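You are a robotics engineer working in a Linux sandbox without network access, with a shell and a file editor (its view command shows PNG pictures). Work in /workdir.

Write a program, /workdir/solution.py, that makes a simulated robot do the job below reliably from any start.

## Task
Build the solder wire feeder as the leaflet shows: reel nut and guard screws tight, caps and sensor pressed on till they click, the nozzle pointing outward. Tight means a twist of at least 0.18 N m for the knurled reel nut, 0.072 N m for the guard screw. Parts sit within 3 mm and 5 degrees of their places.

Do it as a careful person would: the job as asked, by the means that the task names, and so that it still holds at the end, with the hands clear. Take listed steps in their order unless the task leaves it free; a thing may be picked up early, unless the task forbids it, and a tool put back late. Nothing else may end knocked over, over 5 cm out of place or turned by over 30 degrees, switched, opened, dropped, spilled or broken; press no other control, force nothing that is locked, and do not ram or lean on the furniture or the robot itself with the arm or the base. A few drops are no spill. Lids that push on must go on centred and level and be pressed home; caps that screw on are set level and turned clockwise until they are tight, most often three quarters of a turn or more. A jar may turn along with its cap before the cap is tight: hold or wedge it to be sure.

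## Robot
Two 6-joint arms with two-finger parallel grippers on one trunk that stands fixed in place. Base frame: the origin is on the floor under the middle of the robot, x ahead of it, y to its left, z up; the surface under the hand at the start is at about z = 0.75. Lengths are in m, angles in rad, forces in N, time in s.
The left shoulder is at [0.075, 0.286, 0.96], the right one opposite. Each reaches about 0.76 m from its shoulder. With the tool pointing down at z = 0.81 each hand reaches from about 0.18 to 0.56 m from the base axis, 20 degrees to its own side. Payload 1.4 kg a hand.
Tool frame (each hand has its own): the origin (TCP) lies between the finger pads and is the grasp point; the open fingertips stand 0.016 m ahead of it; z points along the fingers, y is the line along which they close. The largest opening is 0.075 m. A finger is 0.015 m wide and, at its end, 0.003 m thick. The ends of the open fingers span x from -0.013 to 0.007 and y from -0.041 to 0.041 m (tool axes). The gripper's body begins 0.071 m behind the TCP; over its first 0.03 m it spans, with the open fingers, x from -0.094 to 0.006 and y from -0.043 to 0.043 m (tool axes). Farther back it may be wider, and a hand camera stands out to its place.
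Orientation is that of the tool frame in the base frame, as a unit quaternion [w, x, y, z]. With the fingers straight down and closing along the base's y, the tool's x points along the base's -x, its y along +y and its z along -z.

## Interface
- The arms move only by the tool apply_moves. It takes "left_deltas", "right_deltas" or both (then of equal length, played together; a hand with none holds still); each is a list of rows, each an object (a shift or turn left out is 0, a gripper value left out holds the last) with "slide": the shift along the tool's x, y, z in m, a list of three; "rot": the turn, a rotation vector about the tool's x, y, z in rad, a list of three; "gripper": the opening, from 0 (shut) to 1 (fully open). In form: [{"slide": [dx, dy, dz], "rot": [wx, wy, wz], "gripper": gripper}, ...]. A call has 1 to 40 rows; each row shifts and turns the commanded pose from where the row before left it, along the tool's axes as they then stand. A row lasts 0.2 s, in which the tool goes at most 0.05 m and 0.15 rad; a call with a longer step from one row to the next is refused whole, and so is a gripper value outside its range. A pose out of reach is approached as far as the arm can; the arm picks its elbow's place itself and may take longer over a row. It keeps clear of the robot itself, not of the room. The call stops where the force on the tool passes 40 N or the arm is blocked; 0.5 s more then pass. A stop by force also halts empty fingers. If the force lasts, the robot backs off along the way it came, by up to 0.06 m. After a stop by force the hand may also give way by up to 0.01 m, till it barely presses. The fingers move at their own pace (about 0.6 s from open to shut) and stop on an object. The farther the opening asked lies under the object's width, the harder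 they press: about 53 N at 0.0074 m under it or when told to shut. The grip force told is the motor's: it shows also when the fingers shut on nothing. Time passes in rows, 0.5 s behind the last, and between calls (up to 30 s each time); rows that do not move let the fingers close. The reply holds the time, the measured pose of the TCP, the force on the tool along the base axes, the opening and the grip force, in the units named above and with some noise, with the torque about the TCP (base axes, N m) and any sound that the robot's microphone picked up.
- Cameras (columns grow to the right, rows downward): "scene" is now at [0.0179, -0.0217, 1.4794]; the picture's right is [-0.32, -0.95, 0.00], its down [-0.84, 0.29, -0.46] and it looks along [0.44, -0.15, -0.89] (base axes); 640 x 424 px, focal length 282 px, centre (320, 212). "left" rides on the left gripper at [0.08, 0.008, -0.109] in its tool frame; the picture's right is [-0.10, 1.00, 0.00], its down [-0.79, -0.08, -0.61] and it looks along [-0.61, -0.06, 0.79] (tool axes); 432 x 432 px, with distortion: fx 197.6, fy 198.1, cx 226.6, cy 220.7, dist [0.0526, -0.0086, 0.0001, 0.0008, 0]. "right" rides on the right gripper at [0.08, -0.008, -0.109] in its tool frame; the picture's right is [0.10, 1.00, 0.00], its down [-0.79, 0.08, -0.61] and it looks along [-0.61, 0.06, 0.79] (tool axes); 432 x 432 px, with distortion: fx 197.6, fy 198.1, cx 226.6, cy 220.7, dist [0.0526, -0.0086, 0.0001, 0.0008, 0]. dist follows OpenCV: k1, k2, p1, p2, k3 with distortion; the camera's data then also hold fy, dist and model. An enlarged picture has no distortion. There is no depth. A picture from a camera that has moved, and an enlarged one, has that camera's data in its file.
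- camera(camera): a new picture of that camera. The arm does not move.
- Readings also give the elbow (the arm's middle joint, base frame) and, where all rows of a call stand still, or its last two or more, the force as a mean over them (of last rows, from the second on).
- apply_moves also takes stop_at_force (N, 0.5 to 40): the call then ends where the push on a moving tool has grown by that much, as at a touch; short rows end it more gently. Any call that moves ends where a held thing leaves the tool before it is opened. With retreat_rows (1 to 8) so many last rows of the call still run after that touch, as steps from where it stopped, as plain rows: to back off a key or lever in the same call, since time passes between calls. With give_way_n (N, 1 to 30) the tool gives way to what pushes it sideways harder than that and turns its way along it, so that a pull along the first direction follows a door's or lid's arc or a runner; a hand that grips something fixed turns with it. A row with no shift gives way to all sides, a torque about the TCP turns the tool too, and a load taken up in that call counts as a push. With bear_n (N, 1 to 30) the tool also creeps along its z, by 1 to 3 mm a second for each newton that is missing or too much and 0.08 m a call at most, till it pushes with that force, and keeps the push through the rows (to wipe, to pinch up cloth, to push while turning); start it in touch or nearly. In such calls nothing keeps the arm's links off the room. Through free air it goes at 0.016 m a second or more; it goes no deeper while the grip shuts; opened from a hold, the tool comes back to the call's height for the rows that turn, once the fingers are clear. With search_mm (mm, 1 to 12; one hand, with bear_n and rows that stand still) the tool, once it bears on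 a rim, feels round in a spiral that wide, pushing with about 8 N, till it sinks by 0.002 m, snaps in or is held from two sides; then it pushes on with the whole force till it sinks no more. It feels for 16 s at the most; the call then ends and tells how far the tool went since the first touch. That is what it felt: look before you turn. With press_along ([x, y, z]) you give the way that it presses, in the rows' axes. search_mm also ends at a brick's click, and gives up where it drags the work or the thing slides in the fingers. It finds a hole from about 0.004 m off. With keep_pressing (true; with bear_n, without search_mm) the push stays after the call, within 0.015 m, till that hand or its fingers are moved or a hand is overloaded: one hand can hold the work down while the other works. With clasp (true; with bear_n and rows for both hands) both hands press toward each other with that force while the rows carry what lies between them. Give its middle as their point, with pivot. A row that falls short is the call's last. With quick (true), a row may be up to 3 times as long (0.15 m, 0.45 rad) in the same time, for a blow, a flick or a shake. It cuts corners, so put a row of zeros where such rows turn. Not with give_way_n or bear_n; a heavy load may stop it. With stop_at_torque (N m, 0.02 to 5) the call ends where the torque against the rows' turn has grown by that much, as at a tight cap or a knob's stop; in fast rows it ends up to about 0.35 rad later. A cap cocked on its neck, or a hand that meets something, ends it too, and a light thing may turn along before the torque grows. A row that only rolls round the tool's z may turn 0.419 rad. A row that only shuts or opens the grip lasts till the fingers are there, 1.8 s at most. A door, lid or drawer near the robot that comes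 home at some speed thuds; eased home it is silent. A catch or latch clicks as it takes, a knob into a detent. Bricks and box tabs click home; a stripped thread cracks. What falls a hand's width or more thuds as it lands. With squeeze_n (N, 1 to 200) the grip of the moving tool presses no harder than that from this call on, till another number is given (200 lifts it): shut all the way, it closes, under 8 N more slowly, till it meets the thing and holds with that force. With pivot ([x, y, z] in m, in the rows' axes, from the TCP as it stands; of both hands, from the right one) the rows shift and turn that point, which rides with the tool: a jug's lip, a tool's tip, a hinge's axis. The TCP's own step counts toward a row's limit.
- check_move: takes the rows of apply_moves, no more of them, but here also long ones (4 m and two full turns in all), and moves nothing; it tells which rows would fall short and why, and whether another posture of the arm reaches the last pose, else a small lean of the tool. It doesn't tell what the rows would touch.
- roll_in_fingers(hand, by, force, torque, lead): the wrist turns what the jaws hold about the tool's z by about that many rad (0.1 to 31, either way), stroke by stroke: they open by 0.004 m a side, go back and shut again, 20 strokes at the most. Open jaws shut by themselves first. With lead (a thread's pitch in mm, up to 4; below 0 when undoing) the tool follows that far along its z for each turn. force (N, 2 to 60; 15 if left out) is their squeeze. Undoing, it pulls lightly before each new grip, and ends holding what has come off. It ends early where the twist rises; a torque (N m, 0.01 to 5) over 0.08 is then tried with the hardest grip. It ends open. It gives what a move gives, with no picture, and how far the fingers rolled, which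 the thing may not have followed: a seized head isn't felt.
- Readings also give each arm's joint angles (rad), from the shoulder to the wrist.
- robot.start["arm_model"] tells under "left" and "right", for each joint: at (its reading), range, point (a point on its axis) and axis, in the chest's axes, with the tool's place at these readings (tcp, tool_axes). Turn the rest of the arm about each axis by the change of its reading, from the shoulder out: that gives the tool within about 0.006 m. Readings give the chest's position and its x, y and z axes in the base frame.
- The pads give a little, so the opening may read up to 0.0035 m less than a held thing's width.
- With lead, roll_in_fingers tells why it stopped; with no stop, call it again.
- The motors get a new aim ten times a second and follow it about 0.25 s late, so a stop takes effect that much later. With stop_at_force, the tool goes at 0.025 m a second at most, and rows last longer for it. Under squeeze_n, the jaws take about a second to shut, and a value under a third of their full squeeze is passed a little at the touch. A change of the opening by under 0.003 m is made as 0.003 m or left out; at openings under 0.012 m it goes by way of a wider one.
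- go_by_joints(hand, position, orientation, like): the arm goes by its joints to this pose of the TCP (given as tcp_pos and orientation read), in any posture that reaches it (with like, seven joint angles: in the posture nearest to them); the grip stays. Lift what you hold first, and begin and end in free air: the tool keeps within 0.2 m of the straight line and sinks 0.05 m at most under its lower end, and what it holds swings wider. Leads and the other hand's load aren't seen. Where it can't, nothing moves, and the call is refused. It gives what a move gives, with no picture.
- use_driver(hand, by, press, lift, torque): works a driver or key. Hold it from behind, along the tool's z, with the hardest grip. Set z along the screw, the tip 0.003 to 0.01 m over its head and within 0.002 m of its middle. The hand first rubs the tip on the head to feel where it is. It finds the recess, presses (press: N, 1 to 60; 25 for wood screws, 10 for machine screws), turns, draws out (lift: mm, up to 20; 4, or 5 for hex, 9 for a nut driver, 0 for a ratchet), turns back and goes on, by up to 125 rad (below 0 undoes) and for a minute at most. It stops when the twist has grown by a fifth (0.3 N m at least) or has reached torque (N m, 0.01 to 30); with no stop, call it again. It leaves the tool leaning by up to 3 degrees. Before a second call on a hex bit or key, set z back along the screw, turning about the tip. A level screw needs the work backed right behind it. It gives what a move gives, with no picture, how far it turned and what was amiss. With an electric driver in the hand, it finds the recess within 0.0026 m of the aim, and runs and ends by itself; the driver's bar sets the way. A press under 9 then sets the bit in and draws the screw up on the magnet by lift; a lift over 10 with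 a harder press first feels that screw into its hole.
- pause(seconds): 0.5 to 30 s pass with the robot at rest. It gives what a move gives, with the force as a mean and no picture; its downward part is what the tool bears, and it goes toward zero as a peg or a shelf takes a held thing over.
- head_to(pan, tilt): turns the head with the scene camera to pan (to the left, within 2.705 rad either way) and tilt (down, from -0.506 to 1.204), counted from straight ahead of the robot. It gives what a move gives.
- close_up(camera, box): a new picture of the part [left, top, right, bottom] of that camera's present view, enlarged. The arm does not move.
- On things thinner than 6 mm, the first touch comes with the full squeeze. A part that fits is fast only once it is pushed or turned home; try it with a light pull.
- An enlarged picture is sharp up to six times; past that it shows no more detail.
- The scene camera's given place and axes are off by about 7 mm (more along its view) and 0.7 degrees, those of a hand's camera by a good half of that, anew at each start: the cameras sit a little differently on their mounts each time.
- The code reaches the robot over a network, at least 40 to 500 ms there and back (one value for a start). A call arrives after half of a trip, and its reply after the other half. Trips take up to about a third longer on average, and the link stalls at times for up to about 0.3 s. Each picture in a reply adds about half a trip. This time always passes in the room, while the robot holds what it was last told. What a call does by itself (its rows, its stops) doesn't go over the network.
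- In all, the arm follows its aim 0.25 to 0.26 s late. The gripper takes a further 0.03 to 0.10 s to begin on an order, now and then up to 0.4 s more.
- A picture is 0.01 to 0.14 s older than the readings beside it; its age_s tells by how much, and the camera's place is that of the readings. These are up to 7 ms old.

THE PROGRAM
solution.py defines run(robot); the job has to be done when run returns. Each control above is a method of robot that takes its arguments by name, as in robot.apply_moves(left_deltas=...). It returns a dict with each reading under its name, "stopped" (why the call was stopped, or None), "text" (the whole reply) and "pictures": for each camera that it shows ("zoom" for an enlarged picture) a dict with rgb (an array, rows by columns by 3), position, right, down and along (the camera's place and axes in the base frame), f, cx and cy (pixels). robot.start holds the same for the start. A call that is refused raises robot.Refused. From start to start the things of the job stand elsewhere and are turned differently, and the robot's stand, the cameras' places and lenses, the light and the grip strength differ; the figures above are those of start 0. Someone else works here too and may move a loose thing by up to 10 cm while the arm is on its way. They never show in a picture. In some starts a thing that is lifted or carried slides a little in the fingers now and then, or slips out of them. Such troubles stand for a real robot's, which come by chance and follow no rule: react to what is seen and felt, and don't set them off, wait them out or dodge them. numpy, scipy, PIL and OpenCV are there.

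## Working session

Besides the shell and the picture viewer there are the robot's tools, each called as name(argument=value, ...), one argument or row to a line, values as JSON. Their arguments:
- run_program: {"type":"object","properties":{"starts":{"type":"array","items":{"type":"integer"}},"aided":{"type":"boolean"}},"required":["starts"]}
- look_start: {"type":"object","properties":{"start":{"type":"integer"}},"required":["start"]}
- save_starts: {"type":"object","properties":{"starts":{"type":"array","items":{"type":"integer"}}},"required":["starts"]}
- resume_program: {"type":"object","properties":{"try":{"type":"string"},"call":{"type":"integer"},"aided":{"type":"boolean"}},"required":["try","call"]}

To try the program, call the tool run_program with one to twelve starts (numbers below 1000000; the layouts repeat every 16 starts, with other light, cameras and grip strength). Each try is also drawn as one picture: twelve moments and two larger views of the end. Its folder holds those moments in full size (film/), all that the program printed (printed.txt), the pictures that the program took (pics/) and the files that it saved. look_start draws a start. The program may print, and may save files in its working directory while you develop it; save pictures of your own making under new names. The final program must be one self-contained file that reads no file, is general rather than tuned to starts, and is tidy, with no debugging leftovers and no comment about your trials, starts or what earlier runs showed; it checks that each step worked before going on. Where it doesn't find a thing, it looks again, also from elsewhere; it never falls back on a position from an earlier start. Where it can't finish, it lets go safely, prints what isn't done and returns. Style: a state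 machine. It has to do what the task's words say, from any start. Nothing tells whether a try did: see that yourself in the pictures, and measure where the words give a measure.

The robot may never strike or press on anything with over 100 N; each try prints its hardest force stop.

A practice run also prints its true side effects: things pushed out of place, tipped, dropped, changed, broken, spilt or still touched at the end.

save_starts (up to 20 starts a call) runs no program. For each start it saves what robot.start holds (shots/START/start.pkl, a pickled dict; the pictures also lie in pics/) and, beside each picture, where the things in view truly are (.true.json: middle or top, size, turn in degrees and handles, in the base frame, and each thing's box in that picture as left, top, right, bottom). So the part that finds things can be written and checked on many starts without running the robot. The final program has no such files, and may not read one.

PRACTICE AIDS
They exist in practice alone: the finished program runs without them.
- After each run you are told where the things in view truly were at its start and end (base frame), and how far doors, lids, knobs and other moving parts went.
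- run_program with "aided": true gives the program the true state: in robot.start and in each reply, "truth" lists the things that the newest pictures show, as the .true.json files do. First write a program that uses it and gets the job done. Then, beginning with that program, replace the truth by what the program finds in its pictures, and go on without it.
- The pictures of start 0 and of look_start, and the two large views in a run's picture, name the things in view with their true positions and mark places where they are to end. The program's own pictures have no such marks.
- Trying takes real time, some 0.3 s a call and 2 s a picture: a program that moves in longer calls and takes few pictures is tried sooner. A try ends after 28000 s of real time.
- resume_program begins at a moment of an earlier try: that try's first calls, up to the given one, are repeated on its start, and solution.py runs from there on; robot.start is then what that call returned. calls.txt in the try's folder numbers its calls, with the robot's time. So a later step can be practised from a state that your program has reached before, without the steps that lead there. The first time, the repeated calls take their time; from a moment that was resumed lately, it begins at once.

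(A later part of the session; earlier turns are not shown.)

run_program(
  starts=[105,107,109,120],
)

```text
start 105: the program ran to its end; ended at 1848 s after 785 calls; force stops 0; side effects: none; picture: runs/047_start105/film.png
truly, at the start (base frame, m): feeder chassis middle [0.552, -0.18, 0.806], turned -4.0 degrees; brake disc middle [0.635, 0.163, 0.754], turned -12.0 degrees; solder wire reel middle [0.471, 0.076, 0.768], turned 121.0 degrees; reel collar middle [0.396, 0.189, 0.755], turned 165.0 degrees; drive roller middle [0.355, 0.093, 0.756], turned -163.0 degrees; pinch roller middle [0.391, -0.405, 0.756], turned 31.0 degrees; inlet guide middle [0.617, -0.055, 0.764], turned -170.0 degrees; outlet nozzle middle [0.589, 0.016, 0.764], turned 144.0 degrees; roller guard middle [0.327, -0.178, 0.754], turned 5.0 degrees; knurled reel nut middle [0.495, 0.217, 0.757], turned 114.0 degrees; roller cap middle [0.397, -0.16, 0.755], turned 124.0 degrees; roller cap middle [0.449, -0.02, 0.755], turned -109.0 degrees; wire sensor middle [0.488, -0.079, 0.758], turned -42.0 degrees; guard screw middle [0.326, -0.295, 0.753], turned 176.0 degrees; electric cross screwdriver middle [0.614, -0.32, 0.909], turned -90.0 degrees; way bar (green end pushed in: it drives in; red: o middle [0.609, -0.32, 0.858], slid to 0.005 (shut -0.005, open 0.005)
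truly, at the end (base frame, m): feeder chassis middle [0.552, -0.179, 0.806], turned -4.0 degrees; brake disc middle [0.477, -0.174, 0.802], turned -1.0 degrees; solder wire reel middle [0.476, -0.175, 0.824], turned 87.0 degrees; reel collar middle [0.477, -0.174, 0.847], turned 115.0 degrees; drive roller middle [0.599, -0.17, 0.806], turned 176.0 degrees; pinch roller middle [0.597, -0.195, 0.806], turned 44.0 degrees; inlet guide middle [0.562, -0.18, 0.802], turned 176.0 degrees; outlet nozzle middle [0.647, -0.186, 0.802], turned -3.0 degrees; roller guard middle [0.598, -0.182, 0.83], turned 176.0 degrees; knurled reel nut middle [0.476, -0.174, 0.859], turned -129.0 degrees; roller cap middle [0.599, -0.17, 0.817], turned 88.0 degrees; roller cap middle [0.597, -0.195, 0.817], turned -101.0 degrees; wire sensor middle [0.528, -0.178, 0.807], turned -4.0 degrees
truly, parts that move: way bar (green end pushed in: it drives in; red: o slides from -5 (shut) to 5 (open) mm: 5 at the start, 5 to 5 on the way, 5 at the end; electric cross screwdriver shaft turns from 0 (shut) to 360 (open) degrees: -0 at the start, -0 to -0 on the way, -0 at the end
  128 s  The pinch roller is on.
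  168 s  The drive roller is on.
  204 s  The roller cap is on.
  245 s  The roller cap is on.
  321 s  The sensor is on.
  356 s  The inlet guide hasn't gone on.
  368 s  The inlet guide hasn't gone on.
  387 s  The inlet guide is on.
  460 s  The nozzle is on.
  535 s  The guard is on.
  585 s  The guard screw is on.
  645 s  The guard screw is on.
 1039 s  The guard screw is tight.
 1364 s  The guard screw is tight.
 1420 s  The brake disc is on.
 1465 s  The reel is on.
 1516 s  The collar is on.
 1617 s  The reel nut is on.
 1836 s  The reel nut is tight.
The feeder is built.

start 107: the program ran to its end; ended at 2071 s after 732 calls; force stops 0; side effects: none; picture: runs/047_start107/film.png
truly, at the start (base frame, m): feeder chassis middle [0.335, -0.232, 0.806], turned -10.0 degrees; brake disc middle [0.556, 0.042, 0.754], turned 153.0 degrees; solder wire reel middle [0.424, 0.046, 0.768], turned -142.0 degrees; reel collar middle [0.493, -0.112, 0.755], turned -21.0 degrees; drive roller middle [0.267, -0.509, 0.756], turned -131.0 degrees; pinch roller middle [0.393, -0.097, 0.756], turned -106.0 degrees; inlet guide middle [0.38, -0.035, 0.764], turned -61.0 degrees; outlet nozzle middle [0.48, 0.127, 0.764], turned 163.0 degrees; roller guard middle [0.359, -0.562, 0.754], turned 147.0 degrees; knurled reel nut middle [0.46, 0.196, 0.757], turned 153.0 degrees; roller cap middle [0.314, -0.327, 0.755], turned 152.0 degrees; roller cap middle [0.235, -0.121, 0.755], turned 51.0 degrees; wire sensor middle [0.289, 0.065, 0.758], turned 150.0 degrees; guard screw middle [0.286, -0.367, 0.753], turned 160.0 degrees; electric cross screwdriver middle [0.514, -0.37, 0.909], turned -90.0 degrees; way bar (green end pushed in: it drives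 in; red: o middle [0.509, -0.37, 0.858], slid to 0.005 (shut -0.005, open 0.005)
truly, at the end (base frame, m): feeder chassis middle [0.335, -0.232, 0.806], turned -10.0 degrees; brake disc middle [0.261, -0.219, 0.802], turned -142.0 degrees; solder wire reel middle [0.26, -0.219, 0.824], turned -62.0 degrees; reel collar middle [0.261, -0.219, 0.847], turned 59.0 degrees; drive roller middle [0.383, -0.228, 0.806], turned -70.0 degrees; pinch roller middle [0.379, -0.252, 0.806], turned 4.0 degrees; inlet guide middle [0.345, -0.234, 0.802], turned -10.0 degrees; outlet nozzle middle [0.429, -0.249, 0.802], turned -10.0 degrees; roller guard middle [0.38, -0.24, 0.83], turned -10.0 degrees; knurled reel nut middle [0.26, -0.219, 0.859], turned 85.0 degrees; roller cap middle [0.383, -0.228, 0.817], turned 92.0 degrees; wire sensor middle [0.312, -0.228, 0.807], turned 170.0 degrees; guard screw middle [0.374, -0.276, 0.83], turned -103.0 degrees; cross screwdriver middle [0.515, -0.453, 0.851], turned -90.0 degrees; electric cross screwdriver middle [0.514, -0.37, 0.909], turned -90.0 degrees; way bar (green end pushed in: it drives in; red: o middle [0.509, -0.37, 0.858], slid to 0.005 (shut -0.005, open 0.005)
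truly, parts that move: way bar (green end pushed in: it drives in; red: o slides from -5 (shut) to 5 (open) mm: 5 at the start, 5 to 5 on the way, 5 at the end; electric cross screwdriver shaft turns from 0 (shut) to 360 (open) degrees: -0 at the start, -0 to -0 on the way, -0 at the end
  141 s  The pinch roller is on.
  182 s  The drive roller is on.
  228 s  The roller cap is on.
  272 s  The roller cap is on.
  292 s  The sensor isn't to be had where it was seen.
  408 s  The sensor is on.
  444 s  The inlet guide is on.
  523 s  The nozzle is on.
  574 s  The guard is on.
  637 s  The guard screw is on.
  744 s  The guard screw hasn't gone on.
  784 s  The guard screw is on.
 1117 s  The guard screw is tight.
 1556 s  The guard screw is tight.
 1608 s  The brake disc is on.
 1657 s  The reel is on.
 1709 s  The collar is on.
 1775 s  The reel nut is on.
 2041 s  The reel nut is tight.
The feeder is built.

start 109: the program ran to its end; ended at 1795 s after 673 calls; force stops 0; side effects: none; picture: runs/047_start109/film.png
truly, at the start (base frame, m): feeder chassis middle [0.388, -0.169, 0.806], turned -96.0 degrees; brake disc middle [0.325, 0.115, 0.754], turned -39.0 degrees; solder wire reel middle [0.223, -0.11, 0.768], turned 26.0 degrees; reel collar middle [0.491, -0.037, 0.755], turned 92.0 degrees; drive roller middle [0.49, -0.184, 0.756], turned -105.0 degrees; pinch roller middle [0.249, -0.193, 0.756], turned 131.0 degrees; inlet guide middle [0.239, 0.004, 0.764], turned 69.0 degrees; outlet nozzle middle [0.238, 0.158, 0.764], turned -115.0 degrees; roller guard middle [0.341, -0.512, 0.754], turned -5.0 degrees; knurled reel nut middle [0.435, 0.06, 0.757], turned -168.0 degrees; roller cap middle [0.363, -0.315, 0.755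], turned -171.0 degrees; roller cap middle [0.281, -0.328, 0.755], turned 103.0 degrees; wire sensor middle [0.332, 0.191, 0.758], turned 78.0 degrees; guard screw middle [0.374, 0.018, 0.753], turned 128.0 degrees; guard screw middle [0.314, -0.371, 0.753], turned 82.0 degrees; electric cross screwdriver middle [0.514, -0.37, 0.909], turned -90.0 degrees
truly, at the end (base frame, m): feeder chassis middle [0.388, -0.169, 0.806], turned -96.0 degrees; brake disc middle [0.396, -0.093, 0.802], turned -30.0 degrees; solder wire reel middle [0.396, -0.093, 0.824], turned -56.0 degrees; reel collar middle [0.396, -0.093, 0.847], turned -95.0 degrees; drive roller middle [0.396, -0.216, 0.806], turned -36.0 degrees; pinch roller middle [0.372, -0.213, 0.806], turned 65.0 degrees; inlet guide middle [0.387, -0.179, 0.802], turned 84.0 degrees; outlet nozzle middle [0.379, -0.264, 0.802], turned -96.0 degrees; roller guard middle [0.383, -0.214, 0.83], turned 84.0 degrees; knurled reel nut middle [0.396, -0.093, 0.859], turned -118.0 degrees; roller cap middle [0.396, -0.216, 0.817], turned 159.0 degrees; wire sensor middle [0.391, -0.145, 0.807], turned -96.0 degrees; guard screw middle [0.348, -0.211, 0.83], turned -100.0 degrees; guard screw middle [0.419, -0.218, 0.83], turned -117.0 degrees; cross screwdriver middle [0.515, -0.453, 0.851], turned -90.0 degrees; electric cross screwdriver middle [0.514, -0.37, 0.909], turned -90.0 degrees
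truly, parts that move: way bar (green end pushed in: it drives in; red: o slides from -5 (shut) to 5 (open) mm: 5 at the start, 5 to 5 on the way, 5 at the end; electric cross screwdriver shaft turns from 0 (shut) to 360 (open) degrees: -0 at the start, -0 to -0 on the way, -0 at the end
  132 s  The pinch roller is on.
  176 s  The drive roller is on.
  218 s  The roller cap is on.
  257 s  The roller cap is on.
  343 s  The sensor is on.
  375 s  The inlet guide is on.
  417 s  The nozzle is on.
  461 s  The guard is on.
  482 s  The grip on the guard screw didn't work out.
  597 s  The guard screw is on.
  701 s  The guard screw is on.
  989 s  The guard screw is tight.
 1276 s  The guard screw is tight.
 1323 s  The brake disc is on.
 1366 s  The reel is on.
 1427 s  The collar is on.
 1446 s  The reel nut isn't to be had where it was seen.
 1538 s  The reel nut is on.
 1781 s  The reel nut is tight.
The feeder is built.

start 120: the program ran to its end; ended at 2241 s after 925 calls; force stops 0; side effects: none; picture: runs/047_start120/film.png
truly, at the start (base frame, m): feeder chassis middle [0.48, 0.001, 0.806], turned 39.0 degrees; brake disc middle [0.414, 0.378, 0.754], turned 136.0 degrees; solder wire reel middle [0.229, 0.201, 0.768], turned -116.0 degrees; reel collar middle [0.304, 0.058, 0.755], turned 15.0 degrees; drive roller middle [0.382, 0.21, 0.756], turned 19.0 degrees; pinch roller middle [0.374, 0.088, 0.756], turned -179.0 degrees; inlet guide middle [0.288, 0.247, 0.764], turned 69.0 degrees; outlet nozzle middle [0.497, 0.205, 0.764], turned 28.0 degrees; roller guard middle [0.502, -0.197, 0.754], turned -134.0 degrees; knurled reel nut middle [0.301, 0.311, 0.757], turned -37.0 degrees; roller cap middle [0.609,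 -0.175, 0.755], turned 49.0 degrees; roller cap middle [0.576, -0.144, 0.755], turned -93.0 degrees; wire sensor middle [0.321, 0.353, 0.758], turned 50.0 degrees; feeder leaflet middle [0.633, 0.395, 0.883], turned -47.0 degrees
truly, at the end (base frame, m): feeder chassis middle [0.481, 0.001, 0.806], turned 39.0 degrees; brake disc middle [0.422, -0.047, 0.802], turned 10.0 degrees; solder wire reel middle [0.422, -0.047, 0.824], turned 122.0 degrees; reel collar middle [0.422, -0.047, 0.847], turned 174.0 degrees; drive roller middle [0.509, 0.039, 0.806], turned -81.0 degrees; pinch roller middle [0.524, 0.02, 0.806], turned -124.0 degrees; inlet guide middle [0.488, 0.007, 0.802], turned 39.0 degrees; outlet nozzle middle [0.555, 0.061, 0.802], turned 39.0 degrees; roller guard middle [0.516, 0.03, 0.83], turned -142.0 degrees; knurled reel nut middle [0.421, -0.047, 0.859], turned 30.0 degrees; roller cap middle [0.509, 0.039, 0.817], turned 12.0 degrees; roller cap middle [0.524, 0.02, 0.817], turned -113.0 degrees; wire sensor middle [0.462, -0.015, 0.807], turned 39.0 degrees
truly, parts that move: way bar (green end pushed in: it drives in; red: o slides from -5 (shut) to 5 (open) mm: 5 at the start, 5 to 5 on the way, 5 at the end; electric cross screwdriver shaft turns from 0 (shut) to 360 (open) degrees: -0 at the start, -0 to -0 on the way, -0 at the end
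  132 s  The pinch roller is on.
  168 s  The drive roller is on.
  216 s  The roller cap is on.
  255 s  The roller cap is on.
  369 s  The sensor is on.
  413 s  The inlet guide hasn't gone on.
  430 s  The inlet guide is on.
  468 s  The nozzle is on.
  527 s  The guard isn't in its place.
  643 s  The guard is on.
  675 s  The grip on the guard screw didn't work out.
  714 s  The guard screw has slipped from the fingers.
  816 s  The guard screw hasn't gone on.
  837 s  The guard screw hasn't gone on.
  860 s  The guard screw hasn't gone on.
  887 s  The guard screw hasn't gone on.
  916 s  The guard screw hasn't gone on.
  944 s  The guard screw hasn't gone on.
  998 s  The guard screw is on.
 1111 s  The guard screw is on.
 1494 s  The guard screw is tight.
 1774 s  The guard screw is tight.
 1821 s  The brake disc is on.
 1864 s  The reel is on.
 1922 s  The collar is on.
 1989 s  The reel nut is on.
 2226 s  The reel nut is tight.
The feeder is built.
```

```bash
cd /workdir && export OMP_NUM_THREADS=1 && cat > t86.py <<'E'
import glob,os,cv2,sys,numpy as np
rows=[]
for r in sys.argv[1:]:
    d='runs/'+r
    T=[int(l.split()[0]) for l in open(d+'/printed.txt') if 'is tight' in l]
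    calls=[l.split() for l in open(d+'/calls.txt')]
    F=sorted([f for f in glob.glob(d+'/pics/*.png') if not os.path.basename(f).startswith('000')],key=lambda f:int(os.path.basename(f).split('_')[0]))
    P=[c for c in calls if c[3] in('close_up','camera')]
    off=len(P)-len(F)
    ims=[]
    for t in T:
        k=max(i for i,c in enumerate(P) if float(c[1])<=t+0.6)-off
        for kk in (k-1,k):
            im=cv2.resize(cv2.imread(F[kk]),(300,300)); cv2.putText(im,'%s %ds'%(r[4:],t),(4,18),0,.6,(0,255,255),2); ims.append(im)
    rows.append(np.hstack(ims))
cv2.imwrite('tmp/a.png',np.vstack(rows))
E
python t86.py 047_start105 047_start107 047_start120 046_start106 046_start101
```

```text
(no output)
```

View /workdir/tmp/a.png

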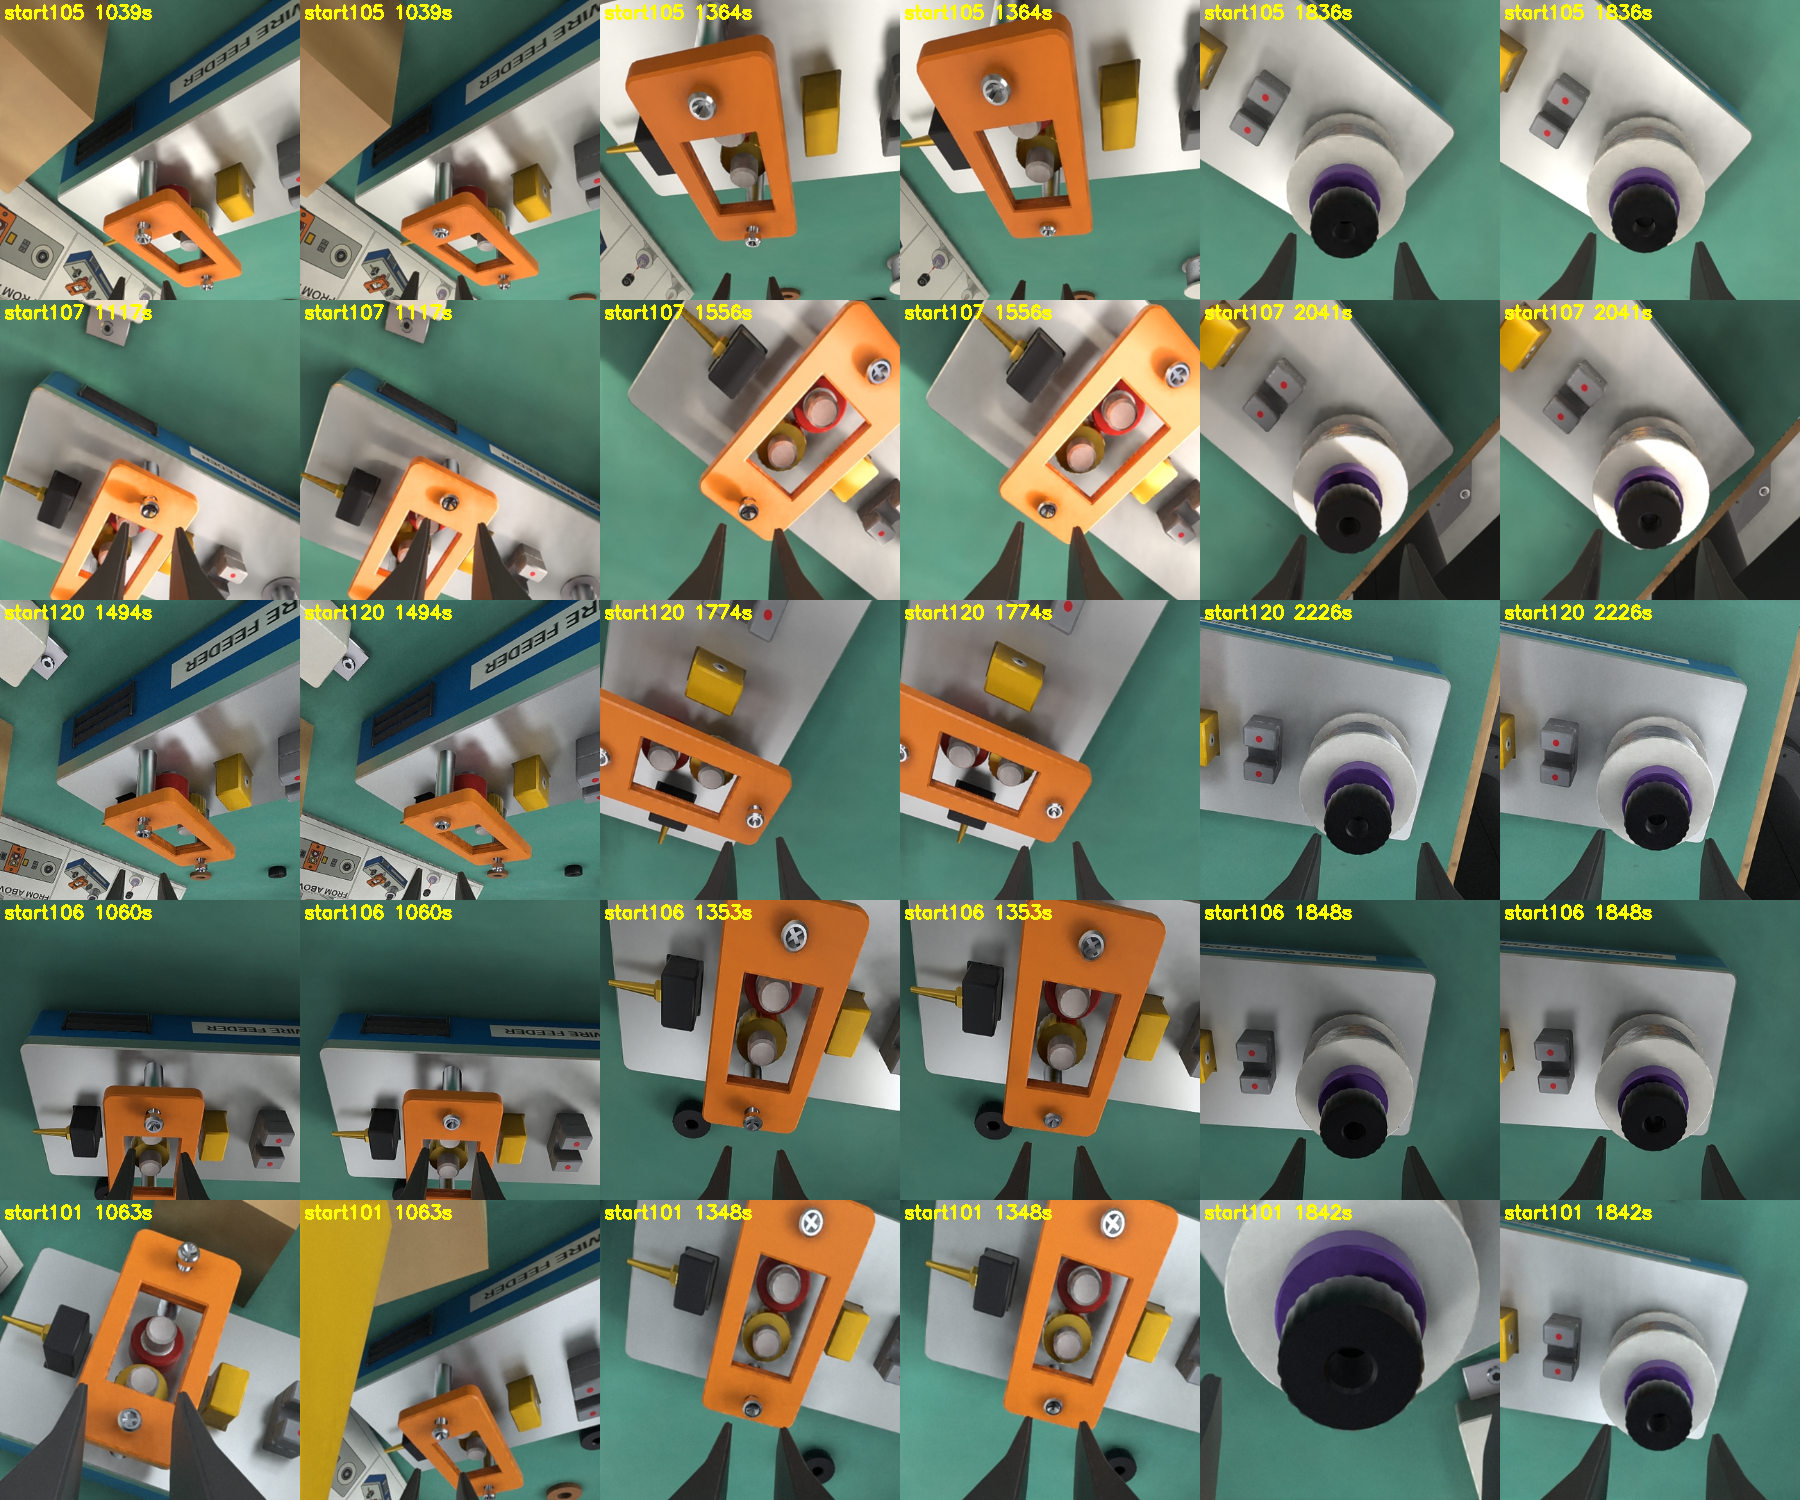

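```bash
cd /workdir && export OMP_NUM_THREADS=1 && O=a python t72.py 047_start120 470 800 8 .5; O=b python t72.py 047_start120 800 1000 8 .5
```

```text
32
40
```

View /workdir/tmp/a.png

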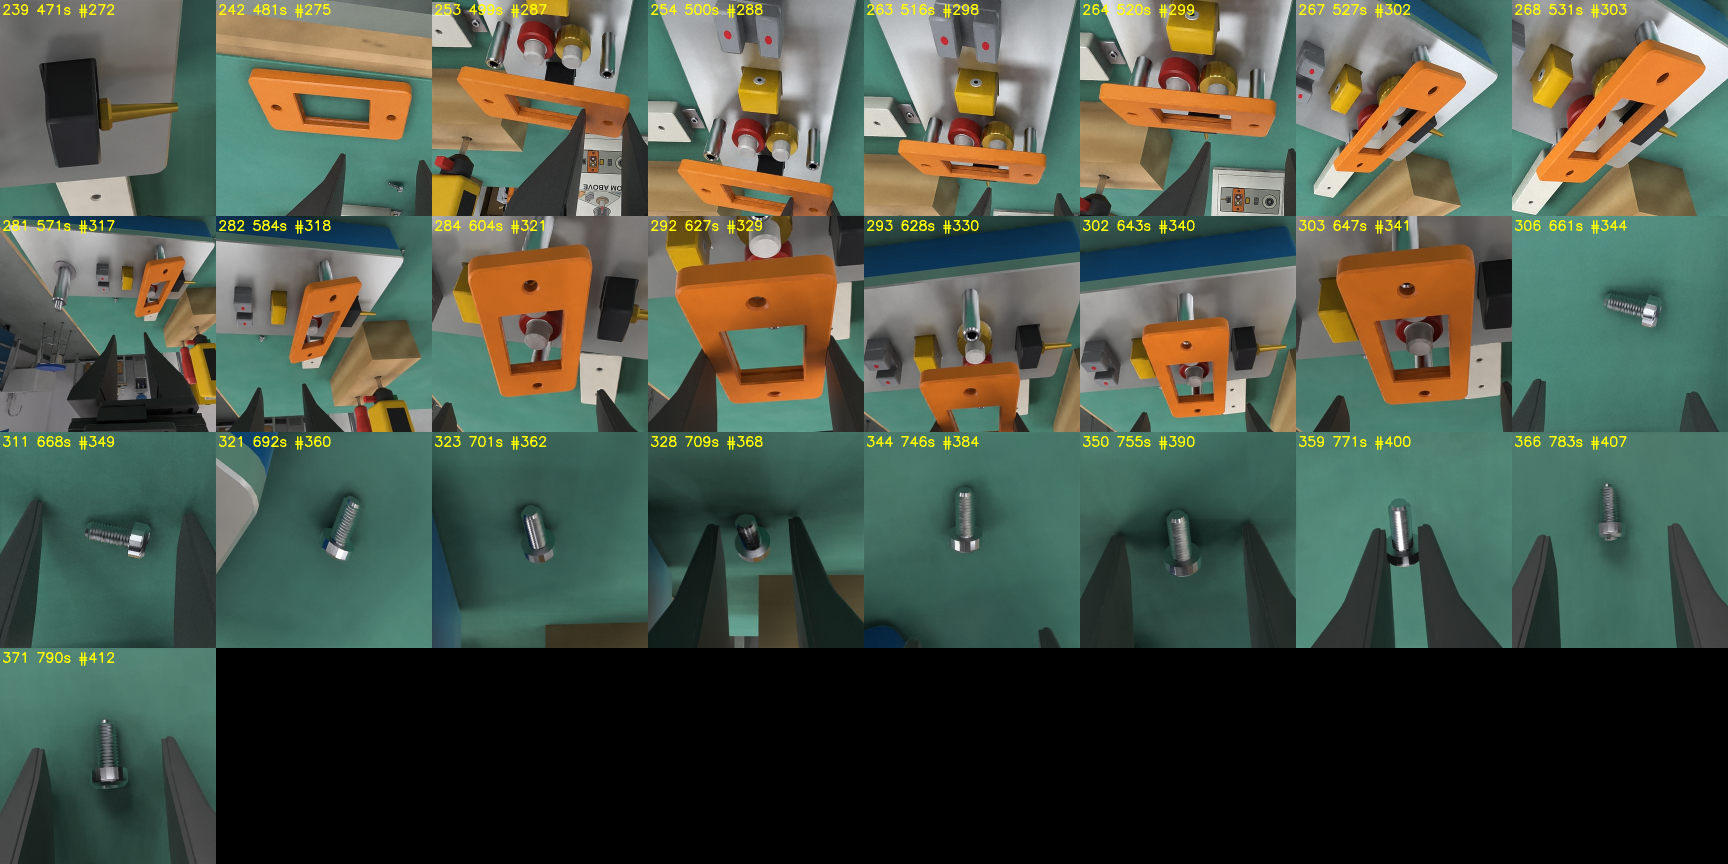

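View /workdir/tmp/b.png

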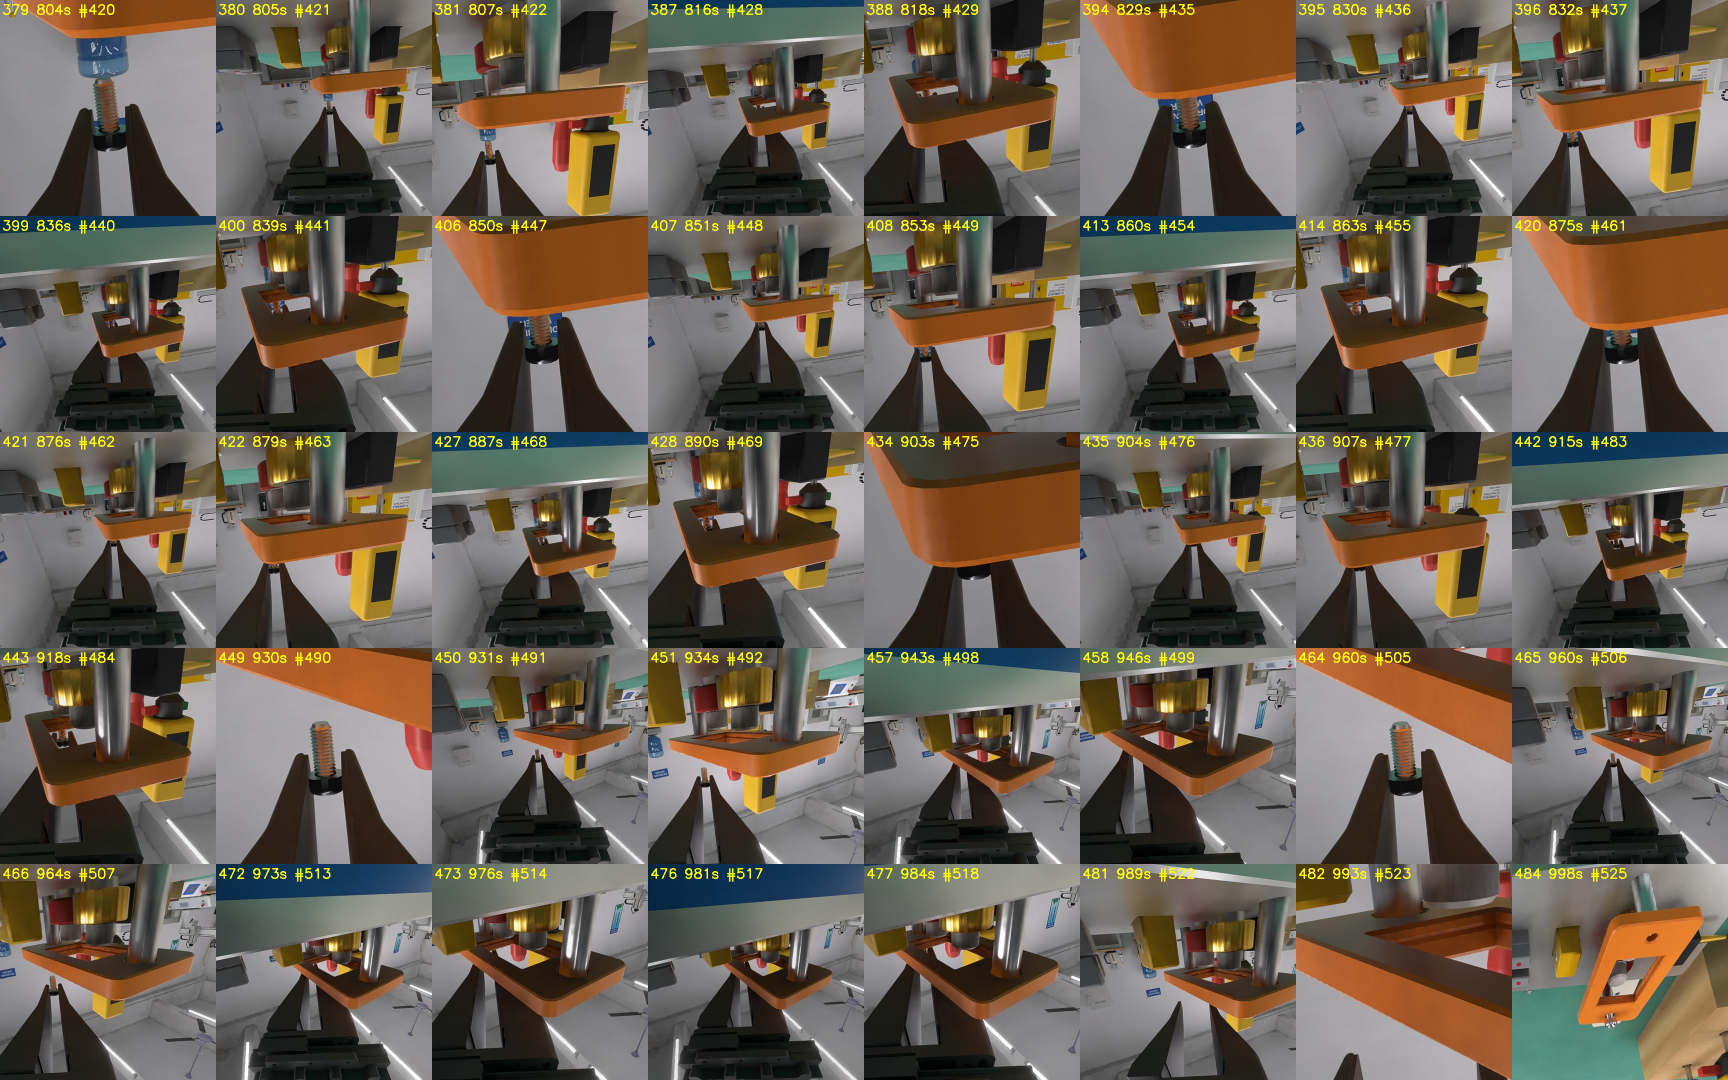

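```bash
cd /workdir && cmp solution.py tmp/solution_047.py && echo same; grep -n "^import\|^from" solution.py; grep -n -i "open(\|pickle\|truth\|DEV\|imwrite\|debug\|TODO\b.*#\|start [0-9]\|trial\|earlier run" solution.py; grep -n "print(" solution.py; grep -n "#" solution.py | cut -c1-130; sed -n 1,14p solution.py
```

```text
same
9:from collections import Counter
10:from copy import copy
11:from functools import cached_property, lru_cache, partial
12:from itertools import product
14:import cv2
15:import numpy as np
16:from numpy import cos, pi, radians, sin
17:from numpy.linalg import inv, norm
18:from scipy.spatial import ConvexHull
19:from scipy.spatial.transform import Rotation
1969:        print(f"{self.link.reply['time_s']:5.0f} s  {news.format(self.step.kind.name)}.")
2479:            print(f"Stopped: {self.trouble}. Not done: {', '.join(undone)}.")
2481:            print("The feeder is built.")
25:# ---------------------------------------------------------------- poses
103:# ---------------------------------------------------------------- shapes
220:# ---------------------------------------------------------------- pictures
447:# ---------------------------------------------------------------- the kit (mm)
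488:# Seen from the side, the fingers' rounded outline lies this far from where the hand's camera takes them to be.
646:# The leaflet's order. A threaded part comes up twice: to be set on and to be tightened.
655:# ---------------------------------------------------------------- finding things
954:# ---------------------------------------------------------------- the arms
1263:# ---------------------------------------------------------------- keeping clear
1415:# ---------------------------------------------------------------- planning the moves of a part
1668:# ---------------------------------------------------------------- the bench
1931:# ---------------------------------------------------------------- the job
2035:    # ---- states: finding out where things are
2150:    # ---- states: bringing a part to its place
2417:    # ---- states: tightening
2465:    # ---- states: the end
"""Builds the solder wire feeder as its leaflet shows.

The head's camera finds the chassis and the loose parts by fitting models of them to its picture. Every sight of the
chassis from a hand's camera corrects the arms' readings. Each part is picked up, set down and taken anew if its grip
doesn't suit, brought over its place, put on, checked and, if it is threaded, turned tight with the fingers.
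The job itself is the state machine Job at the end of the file.
"""

from collections import Counter
from copy import copy
from functools import cached_property, lru_cache, partial
from itertools import product

import cv2
```

run_program(
  starts=[150,142,112,113],
)

```text
start 150: the program ran to its end; ended at 2249 s after 826 calls; force stops 0; side effects: none; picture: runs/048_start150/film.png
truly, at the start (base frame, m): feeder chassis middle [0.56, -0.227, 0.806], turned 125.0 degrees; brake disc middle [0.554, 0.08, 0.754], turned -107.0 degrees; solder wire reel middle [0.44, 0.046, 0.768], turned 127.0 degrees; reel collar middle [0.467, 0.122, 0.755], turned 167.0 degrees; drive roller middle [0.373, -0.179, 0.756], turned 31.0 degrees; pinch roller middle [0.327, -0.286, 0.756], turned -45.0 degrees; inlet guide middle [0.624, -0.033, 0.764], turned 176.0 degrees; outlet nozzle middle [0.667, 0.111, 0.764], turned 169.0 degrees; roller guard middle [0.4, -0.537, 0.754], turned 140.0 degrees; knurled reel nut middle [0.356, -0.115, 0.757], turned -168.0 degrees; roller cap middle [0.412, -0.365, 0.755], turned -82.0 degrees; roller cap middle [0.405, -0.309, 0.755], turned 14.0 degrees; wire sensor middle [0.412, -0.062, 0.758], turned 57.0 degrees; guard screw middle [0.469, -0.487, 0.753], turned 119.0 degrees; cross screwdriver middle [0.615, -0.503, 0.851], turned -90.0 degrees
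truly, at the end (base frame, m): feeder chassis middle [0.559, -0.228, 0.806], turned 124.0 degrees; brake disc middle [0.601, -0.291, 0.802], turned -164.0 degrees; solder wire reel middle [0.601, -0.291, 0.824], turned 85.0 degrees; reel collar middle [0.602, -0.291, 0.847], turned 125.0 degrees; drive roller middle [0.524, -0.197, 0.806], turned 64.0 degrees; inlet guide middle [0.554, -0.22, 0.802], turned 124.0 degrees; outlet nozzle middle [0.507, -0.149, 0.802], turned 124.0 degrees; roller guard middle [0.534, -0.189, 0.83], turned 123.0 degrees; knurled reel nut middle [0.601, -0.291, 0.859], turned -102.0 degrees; wire sensor middle [0.573, -0.248, 0.807], turned 124.0 degrees
truly, parts that move: electric cross screwdriver shaft turns from 0 (shut) to 360 (open) degrees: -0 at the start, -0 to -0 on the way, -0 at the end; way bar (green end pushed in: it drives in; red: o slides from -5 (shut) to 5 (open) mm: 5 at the start, 5 to 5 on the way, 5 at the end
  136 s  The pinch roller is on.
  173 s  The drive roller is on.
  219 s  The roller cap is on.
  269 s  The roller cap is on.
  354 s  The sensor is on.
  394 s  The inlet guide is on.
  443 s  The nozzle hasn't gone on.
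  462 s  The nozzle hasn't gone on.
  482 s  The nozzle hasn't gone on.
  501 s  The nozzle hasn't gone on.
  523 s  The nozzle is on.
  578 s  The guard is on.
  708 s  The guard is on.
  780 s  The guard screw is on.
  909 s  The guard screw is on.
 1392 s  The guard screw is tight.
 1684 s  The guard screw is tight.
 1738 s  The brake disc is on.
 1788 s  The reel is on.
 1846 s  The collar is on.
 1916 s  The reel nut is on.
 2237 s  The reel nut is tight.
The feeder is built.

start 142: the program ran to its end; ended at 1883 s after 763 calls; force stops 0; side effects: none; picture: runs/048_start142/film.png
truly, at the start (base frame, m): feeder chassis middle [0.525, -0.134, 0.806], turned 177.0 degrees; brake disc middle [0.608, 0.008, 0.754], turned -86.0 degrees; solder wire reel middle [0.601, 0.278, 0.768], turned -91.0 degrees; reel collar middle [0.402, 0.276, 0.755], turned 150.0 degrees; drive roller middle [0.403, -0.382, 0.756], turned -173.0 degrees; pinch roller middle [0.524, -0.409, 0.756], turned -84.0 degrees; inlet guide middle [0.447, 0.028, 0.764], turned -75.0 degrees; outlet nozzle middle [0.626, 0.111, 0.764], turned -66.0 degrees; roller guard middle [0.513, -0.514, 0.754], turned -46.0 degrees; knurled reel nut middle [0.366, 0.031, 0.757], turned -137.0 degrees; roller cap middle [0.329, -0.203, 0.755], turned -125.0 degrees; roller cap middle [0.374, -0.304, 0.755], turned -19.0 degrees; wire sensor middle [0.444, 0.103, 0.758], turned -76.0 degrees; cross screwdriver middle [0.615, -0.403, 0.851], turned -90.0 degrees; electric cross screwdriver middle [0.614, -0.32, 0.909], turned -90.0 degrees; way bar (green end pushed in: it drives in; red: o middle [0.609, -0.32, 0.858], slid to 0.005 (shut -0.005, open 0.005)
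truly, at the end (base frame, m): feeder chassis middle [0.525, -0.134, 0.806], turned 176.0 degrees; brake disc middle [0.602, -0.138, 0.802], turned -45.0 degrees; solder wire reel middle [0.601, -0.138, 0.824], turned -126.0 degrees; reel collar middle [0.601, -0.139, 0.847], turned 57.0 degrees; inlet guide middle [0.516, -0.133, 0.802], turned -4.0 degrees; outlet nozzle middle [0.43, -0.128, 0.802], turned 176.0 degrees; roller guard middle [0.48, -0.131, 0.83], turned -3.0 degrees; knurled reel nut middle [0.601, -0.139, 0.859], turned -153.0 degrees; wire sensor middle [0.549, -0.135, 0.807], turned -4.0 degrees
truly, parts that move: way bar (green end pushed in: it drives in; red: o slides from -5 (shut) to 5 (open) mm: 5 at the start, 5 to 5 on the way, 5 at the end; electric cross screwdriver shaft turns from 0 (shut) to 360 (open) degrees: -0 at the start, -0 to -0 on the way, -0 at the end
  129 s  The pinch roller is on.
  171 s  The drive roller is on.
  213 s  The roller cap is on.
  252 s  The roller cap is on.
  341 s  The sensor is on.
  388 s  The inlet guide is on.
  426 s  The nozzle hasn't gone on.
  442 s  The nozzle hasn't gone on.
  459 s  The nozzle is on.
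  509 s  The guard is on.
  598 s  The guard screw is on.
  730 s  The guard screw is on.
 1004 s  The guard screw is tight.
 1284 s  The guard screw is tight.
 1333 s  The brake disc is on.
 1407 s  The reel is on.
 1499 s  The collar is on.
 1554 s  The reel nut is on.
 1869 s  The reel nut is tight.
The feeder is built.

start 112: the program ran to its end; ended at 1612 s after 645 calls; force stops 0; side effects: none; picture: runs/048_start112/film.png
truly, at the start (base frame, m): feeder chassis middle [0.345, -0.157, 0.806], turned 57.0 degrees; brake disc middle [0.265, 0.023, 0.754], turned 34.0 degrees; solder wire reel middle [0.506, -0.242, 0.768], turned 106.0 degrees; reel collar middle [0.51, -0.09, 0.755], turned -80.0 degrees; drive roller middle [0.202, -0.263, 0.756], turned 149.0 degrees; pinch roller middle [0.199, -0.191, 0.756], turned 81.0 degrees; inlet guide middle [0.296, 0.139, 0.764], turned -72.0 degrees; outlet nozzle middle [0.316, 0.088, 0.764], turned 99.0 degrees; roller guard middle [0.359, -0.509, 0.754], turned -161.0 degrees; knurled reel nut middle [0.421, 0.032, 0.757], turned 78.0 degrees; roller cap middle [0.277, -0.313, 0.755], turned 87.0 degrees; roller cap middle [0.362, -0.398, 0.755], turned 100.0 degrees; wire sensor middle [0.507, 0.018, 0.758], turned 120.0 degrees; guard screw middle [0.338, -0.341, 0.753], turned 145.0 degrees; electric cross screwdriver middle [0.514, -0.37, 0.909], turned -90.0 degrees; way bar (green end pushed in: it drives in; red: o middle [0.509, -0.37, 0.858], slid to 0.005 (shut -0.005, open 0.005)
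truly, at the end (base frame, m): feeder chassis middle [0.344, -0.157, 0.806], turned 57.0 degrees; brake disc middle [0.303, -0.22, 0.802], turned -43.0 degrees; solder wire reel middle [0.303, -0.221, 0.824], turned 59.0 degrees; reel collar middle [0.303, -0.22, 0.847], turned 173.0 degrees; inlet guide middle [0.35, -0.148, 0.802], turned -123.0 degrees; outlet nozzle middle [0.397, -0.077, 0.802], turned 57.0 degrees; roller guard middle [0.37, -0.118, 0.83], turned -123.0 degrees; knurled reel nut middle [0.303, -0.22, 0.859], turned -30.0 degrees; wire sensor middle [0.331, -0.177, 0.807], turned 57.0 degrees; cross screwdriver middle [0.515, -0.453, 0.851], turned -90.0 degrees; electric cross screwdriver middle [0.514, -0.37, 0.909], turned -90.0 degrees; way bar (green end pushed in: it drives in; red: o middle [0.509, -0.37, 0.858], slid to 0.005 (shut -0.005, open 0.005); electric cross screwdriver shaft middle [0.515, -0.37, 0.805], turned to -0.0 degrees (shut 0.0, open 360.0)
truly, parts that move: way bar (green end pushed in: it drives in; red: o slides from -5 (shut) to 5 (open) mm: 5 at the start, 5 to 5 on the way, 5 at the end; electric cross screwdriver shaft turns from 0 (shut) to 360 (open) degrees: -0 at the start, -0 to -0 on the way, -0 at the end
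  127 s  The pinch roller hasn't gone on.
  137 s  The pinch roller hasn't gone on.
  156 s  The pinch roller is on.
  199 s  The drive roller is on.
  240 s  The roller cap is on.
  275 s  The roller cap is on.
  385 s  The sensor is on.
  417 s  The inlet guide is on.
  450 s  The nozzle is on.
  492 s  The guard is on.
  564 s  The guard screw is on.
  662 s  The guard screw is on.
  929 s  The guard screw is tight.
 1188 s  The guard screw is tight.
 1233 s  The brake disc is on.
 1272 s  The reel is on.
 1322 s  The collar is on.
 1380 s  The reel nut is on.
 1598 s  The reel nut is tight.
The feeder is built.

start 113: the program ran to its end; ended at 1831 s after 708 calls; force stops 0; side effects: none; picture: runs/048_start113/film.png
truly, at the start (base frame, m): feeder chassis middle [0.465, -0.18, 0.806], turned 81.0 degrees; brake disc middle [0.677, -0.137, 0.754], turned 67.0 degrees; solder wire reel middle [0.686, 0.119, 0.768], turned -75.0 degrees; reel collar middle [0.35, -0.238, 0.755], turned -167.0 degrees; drive roller middle [0.367, -0.494, 0.756], turned -8.0 degrees; pinch roller middle [0.53, -0.524, 0.756], turned -30.0 degrees; inlet guide middle [0.639, -0.248, 0.764], turned -133.0 degrees; outlet nozzle middle [0.592, -0.033, 0.764], turned -91.0 degrees; roller guard middle [0.435, -0.414, 0.754], turned -90.0 degrees; knurled reel nut middle [0.402, -0.016, 0.757], turned 50.0 degrees; roller cap middle [0.575, -0.54, 0.755], turned -172.0 degrees; roller cap middle [0.72, -0.204, 0.755], turned 130.0 degrees; wire sensor middle [0.459, 0.102, 0.758], turned -141.0 degrees; guard screw middle [0.422, -0.348, 0.753], turned 155.0 degrees; electric cross screwdriver middle [0.664, -0.42, 0.909], turned -90.0 degrees
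truly, at the end (base frame, m): feeder chassis middle [0.464, -0.18, 0.806], turned 81.0 degrees; brake disc middle [0.453, -0.255, 0.802], turned 89.0 degrees; solder wire reel middle [0.453, -0.255, 0.824], turned -99.0 degrees; reel collar middle [0.453, -0.255, 0.847], turned -176.0 degrees; drive roller middle [0.459, -0.133, 0.806], turned 21.0 degrees; pinch roller middle [0.484, -0.137, 0.806], turned -7.0 degrees; inlet guide middle [0.466, -0.17, 0.802], turned -99.0 degrees; outlet nozzle middle [0.479, -0.086, 0.802], turned 81.0 degrees; roller guard middle [0.471, -0.135, 0.83], turned -99.0 degrees; knurled reel nut middle [0.453, -0.255, 0.859], turned -2.0 degrees; roller cap middle [0.459, -0.133, 0.817], turned 109.0 degrees; wire sensor middle [0.461, -0.204, 0.807], turned 81.0 degrees; guard screw middle [0.507, -0.14, 0.83], turned 168.0 degrees
  130 s  The pinch roller is on.
  170 s  The drive roller is on.
  213 s  The roller cap is on.
  252 s  The roller cap is on.
  362 s  The sensor is on.
  398 s  The inlet guide is on.
  467 s  The nozzle is on.
  514 s  The guard is on.
  576 s  The guard screw is on.
  650 s  The guard screw is on.
 1018 s  The guard screw is tight.
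 1323 s  The guard screw is tight.
 1374 s  The brake disc is on.
 1448 s  The reel hasn't gone on.
 1468 s  The reel is on.
 1521 s  The collar is on.
 1586 s  The reel nut is on.
 1814 s  The reel nut is tight.
The feeder is built.
```

```bash
cd /workdir && export OMP_NUM_THREADS=1 && cmp solution.py tmp/solution_047.py && echo same && python t86.py 048_start150 048_start142 048_start112 048_start113
```

```text
same
```

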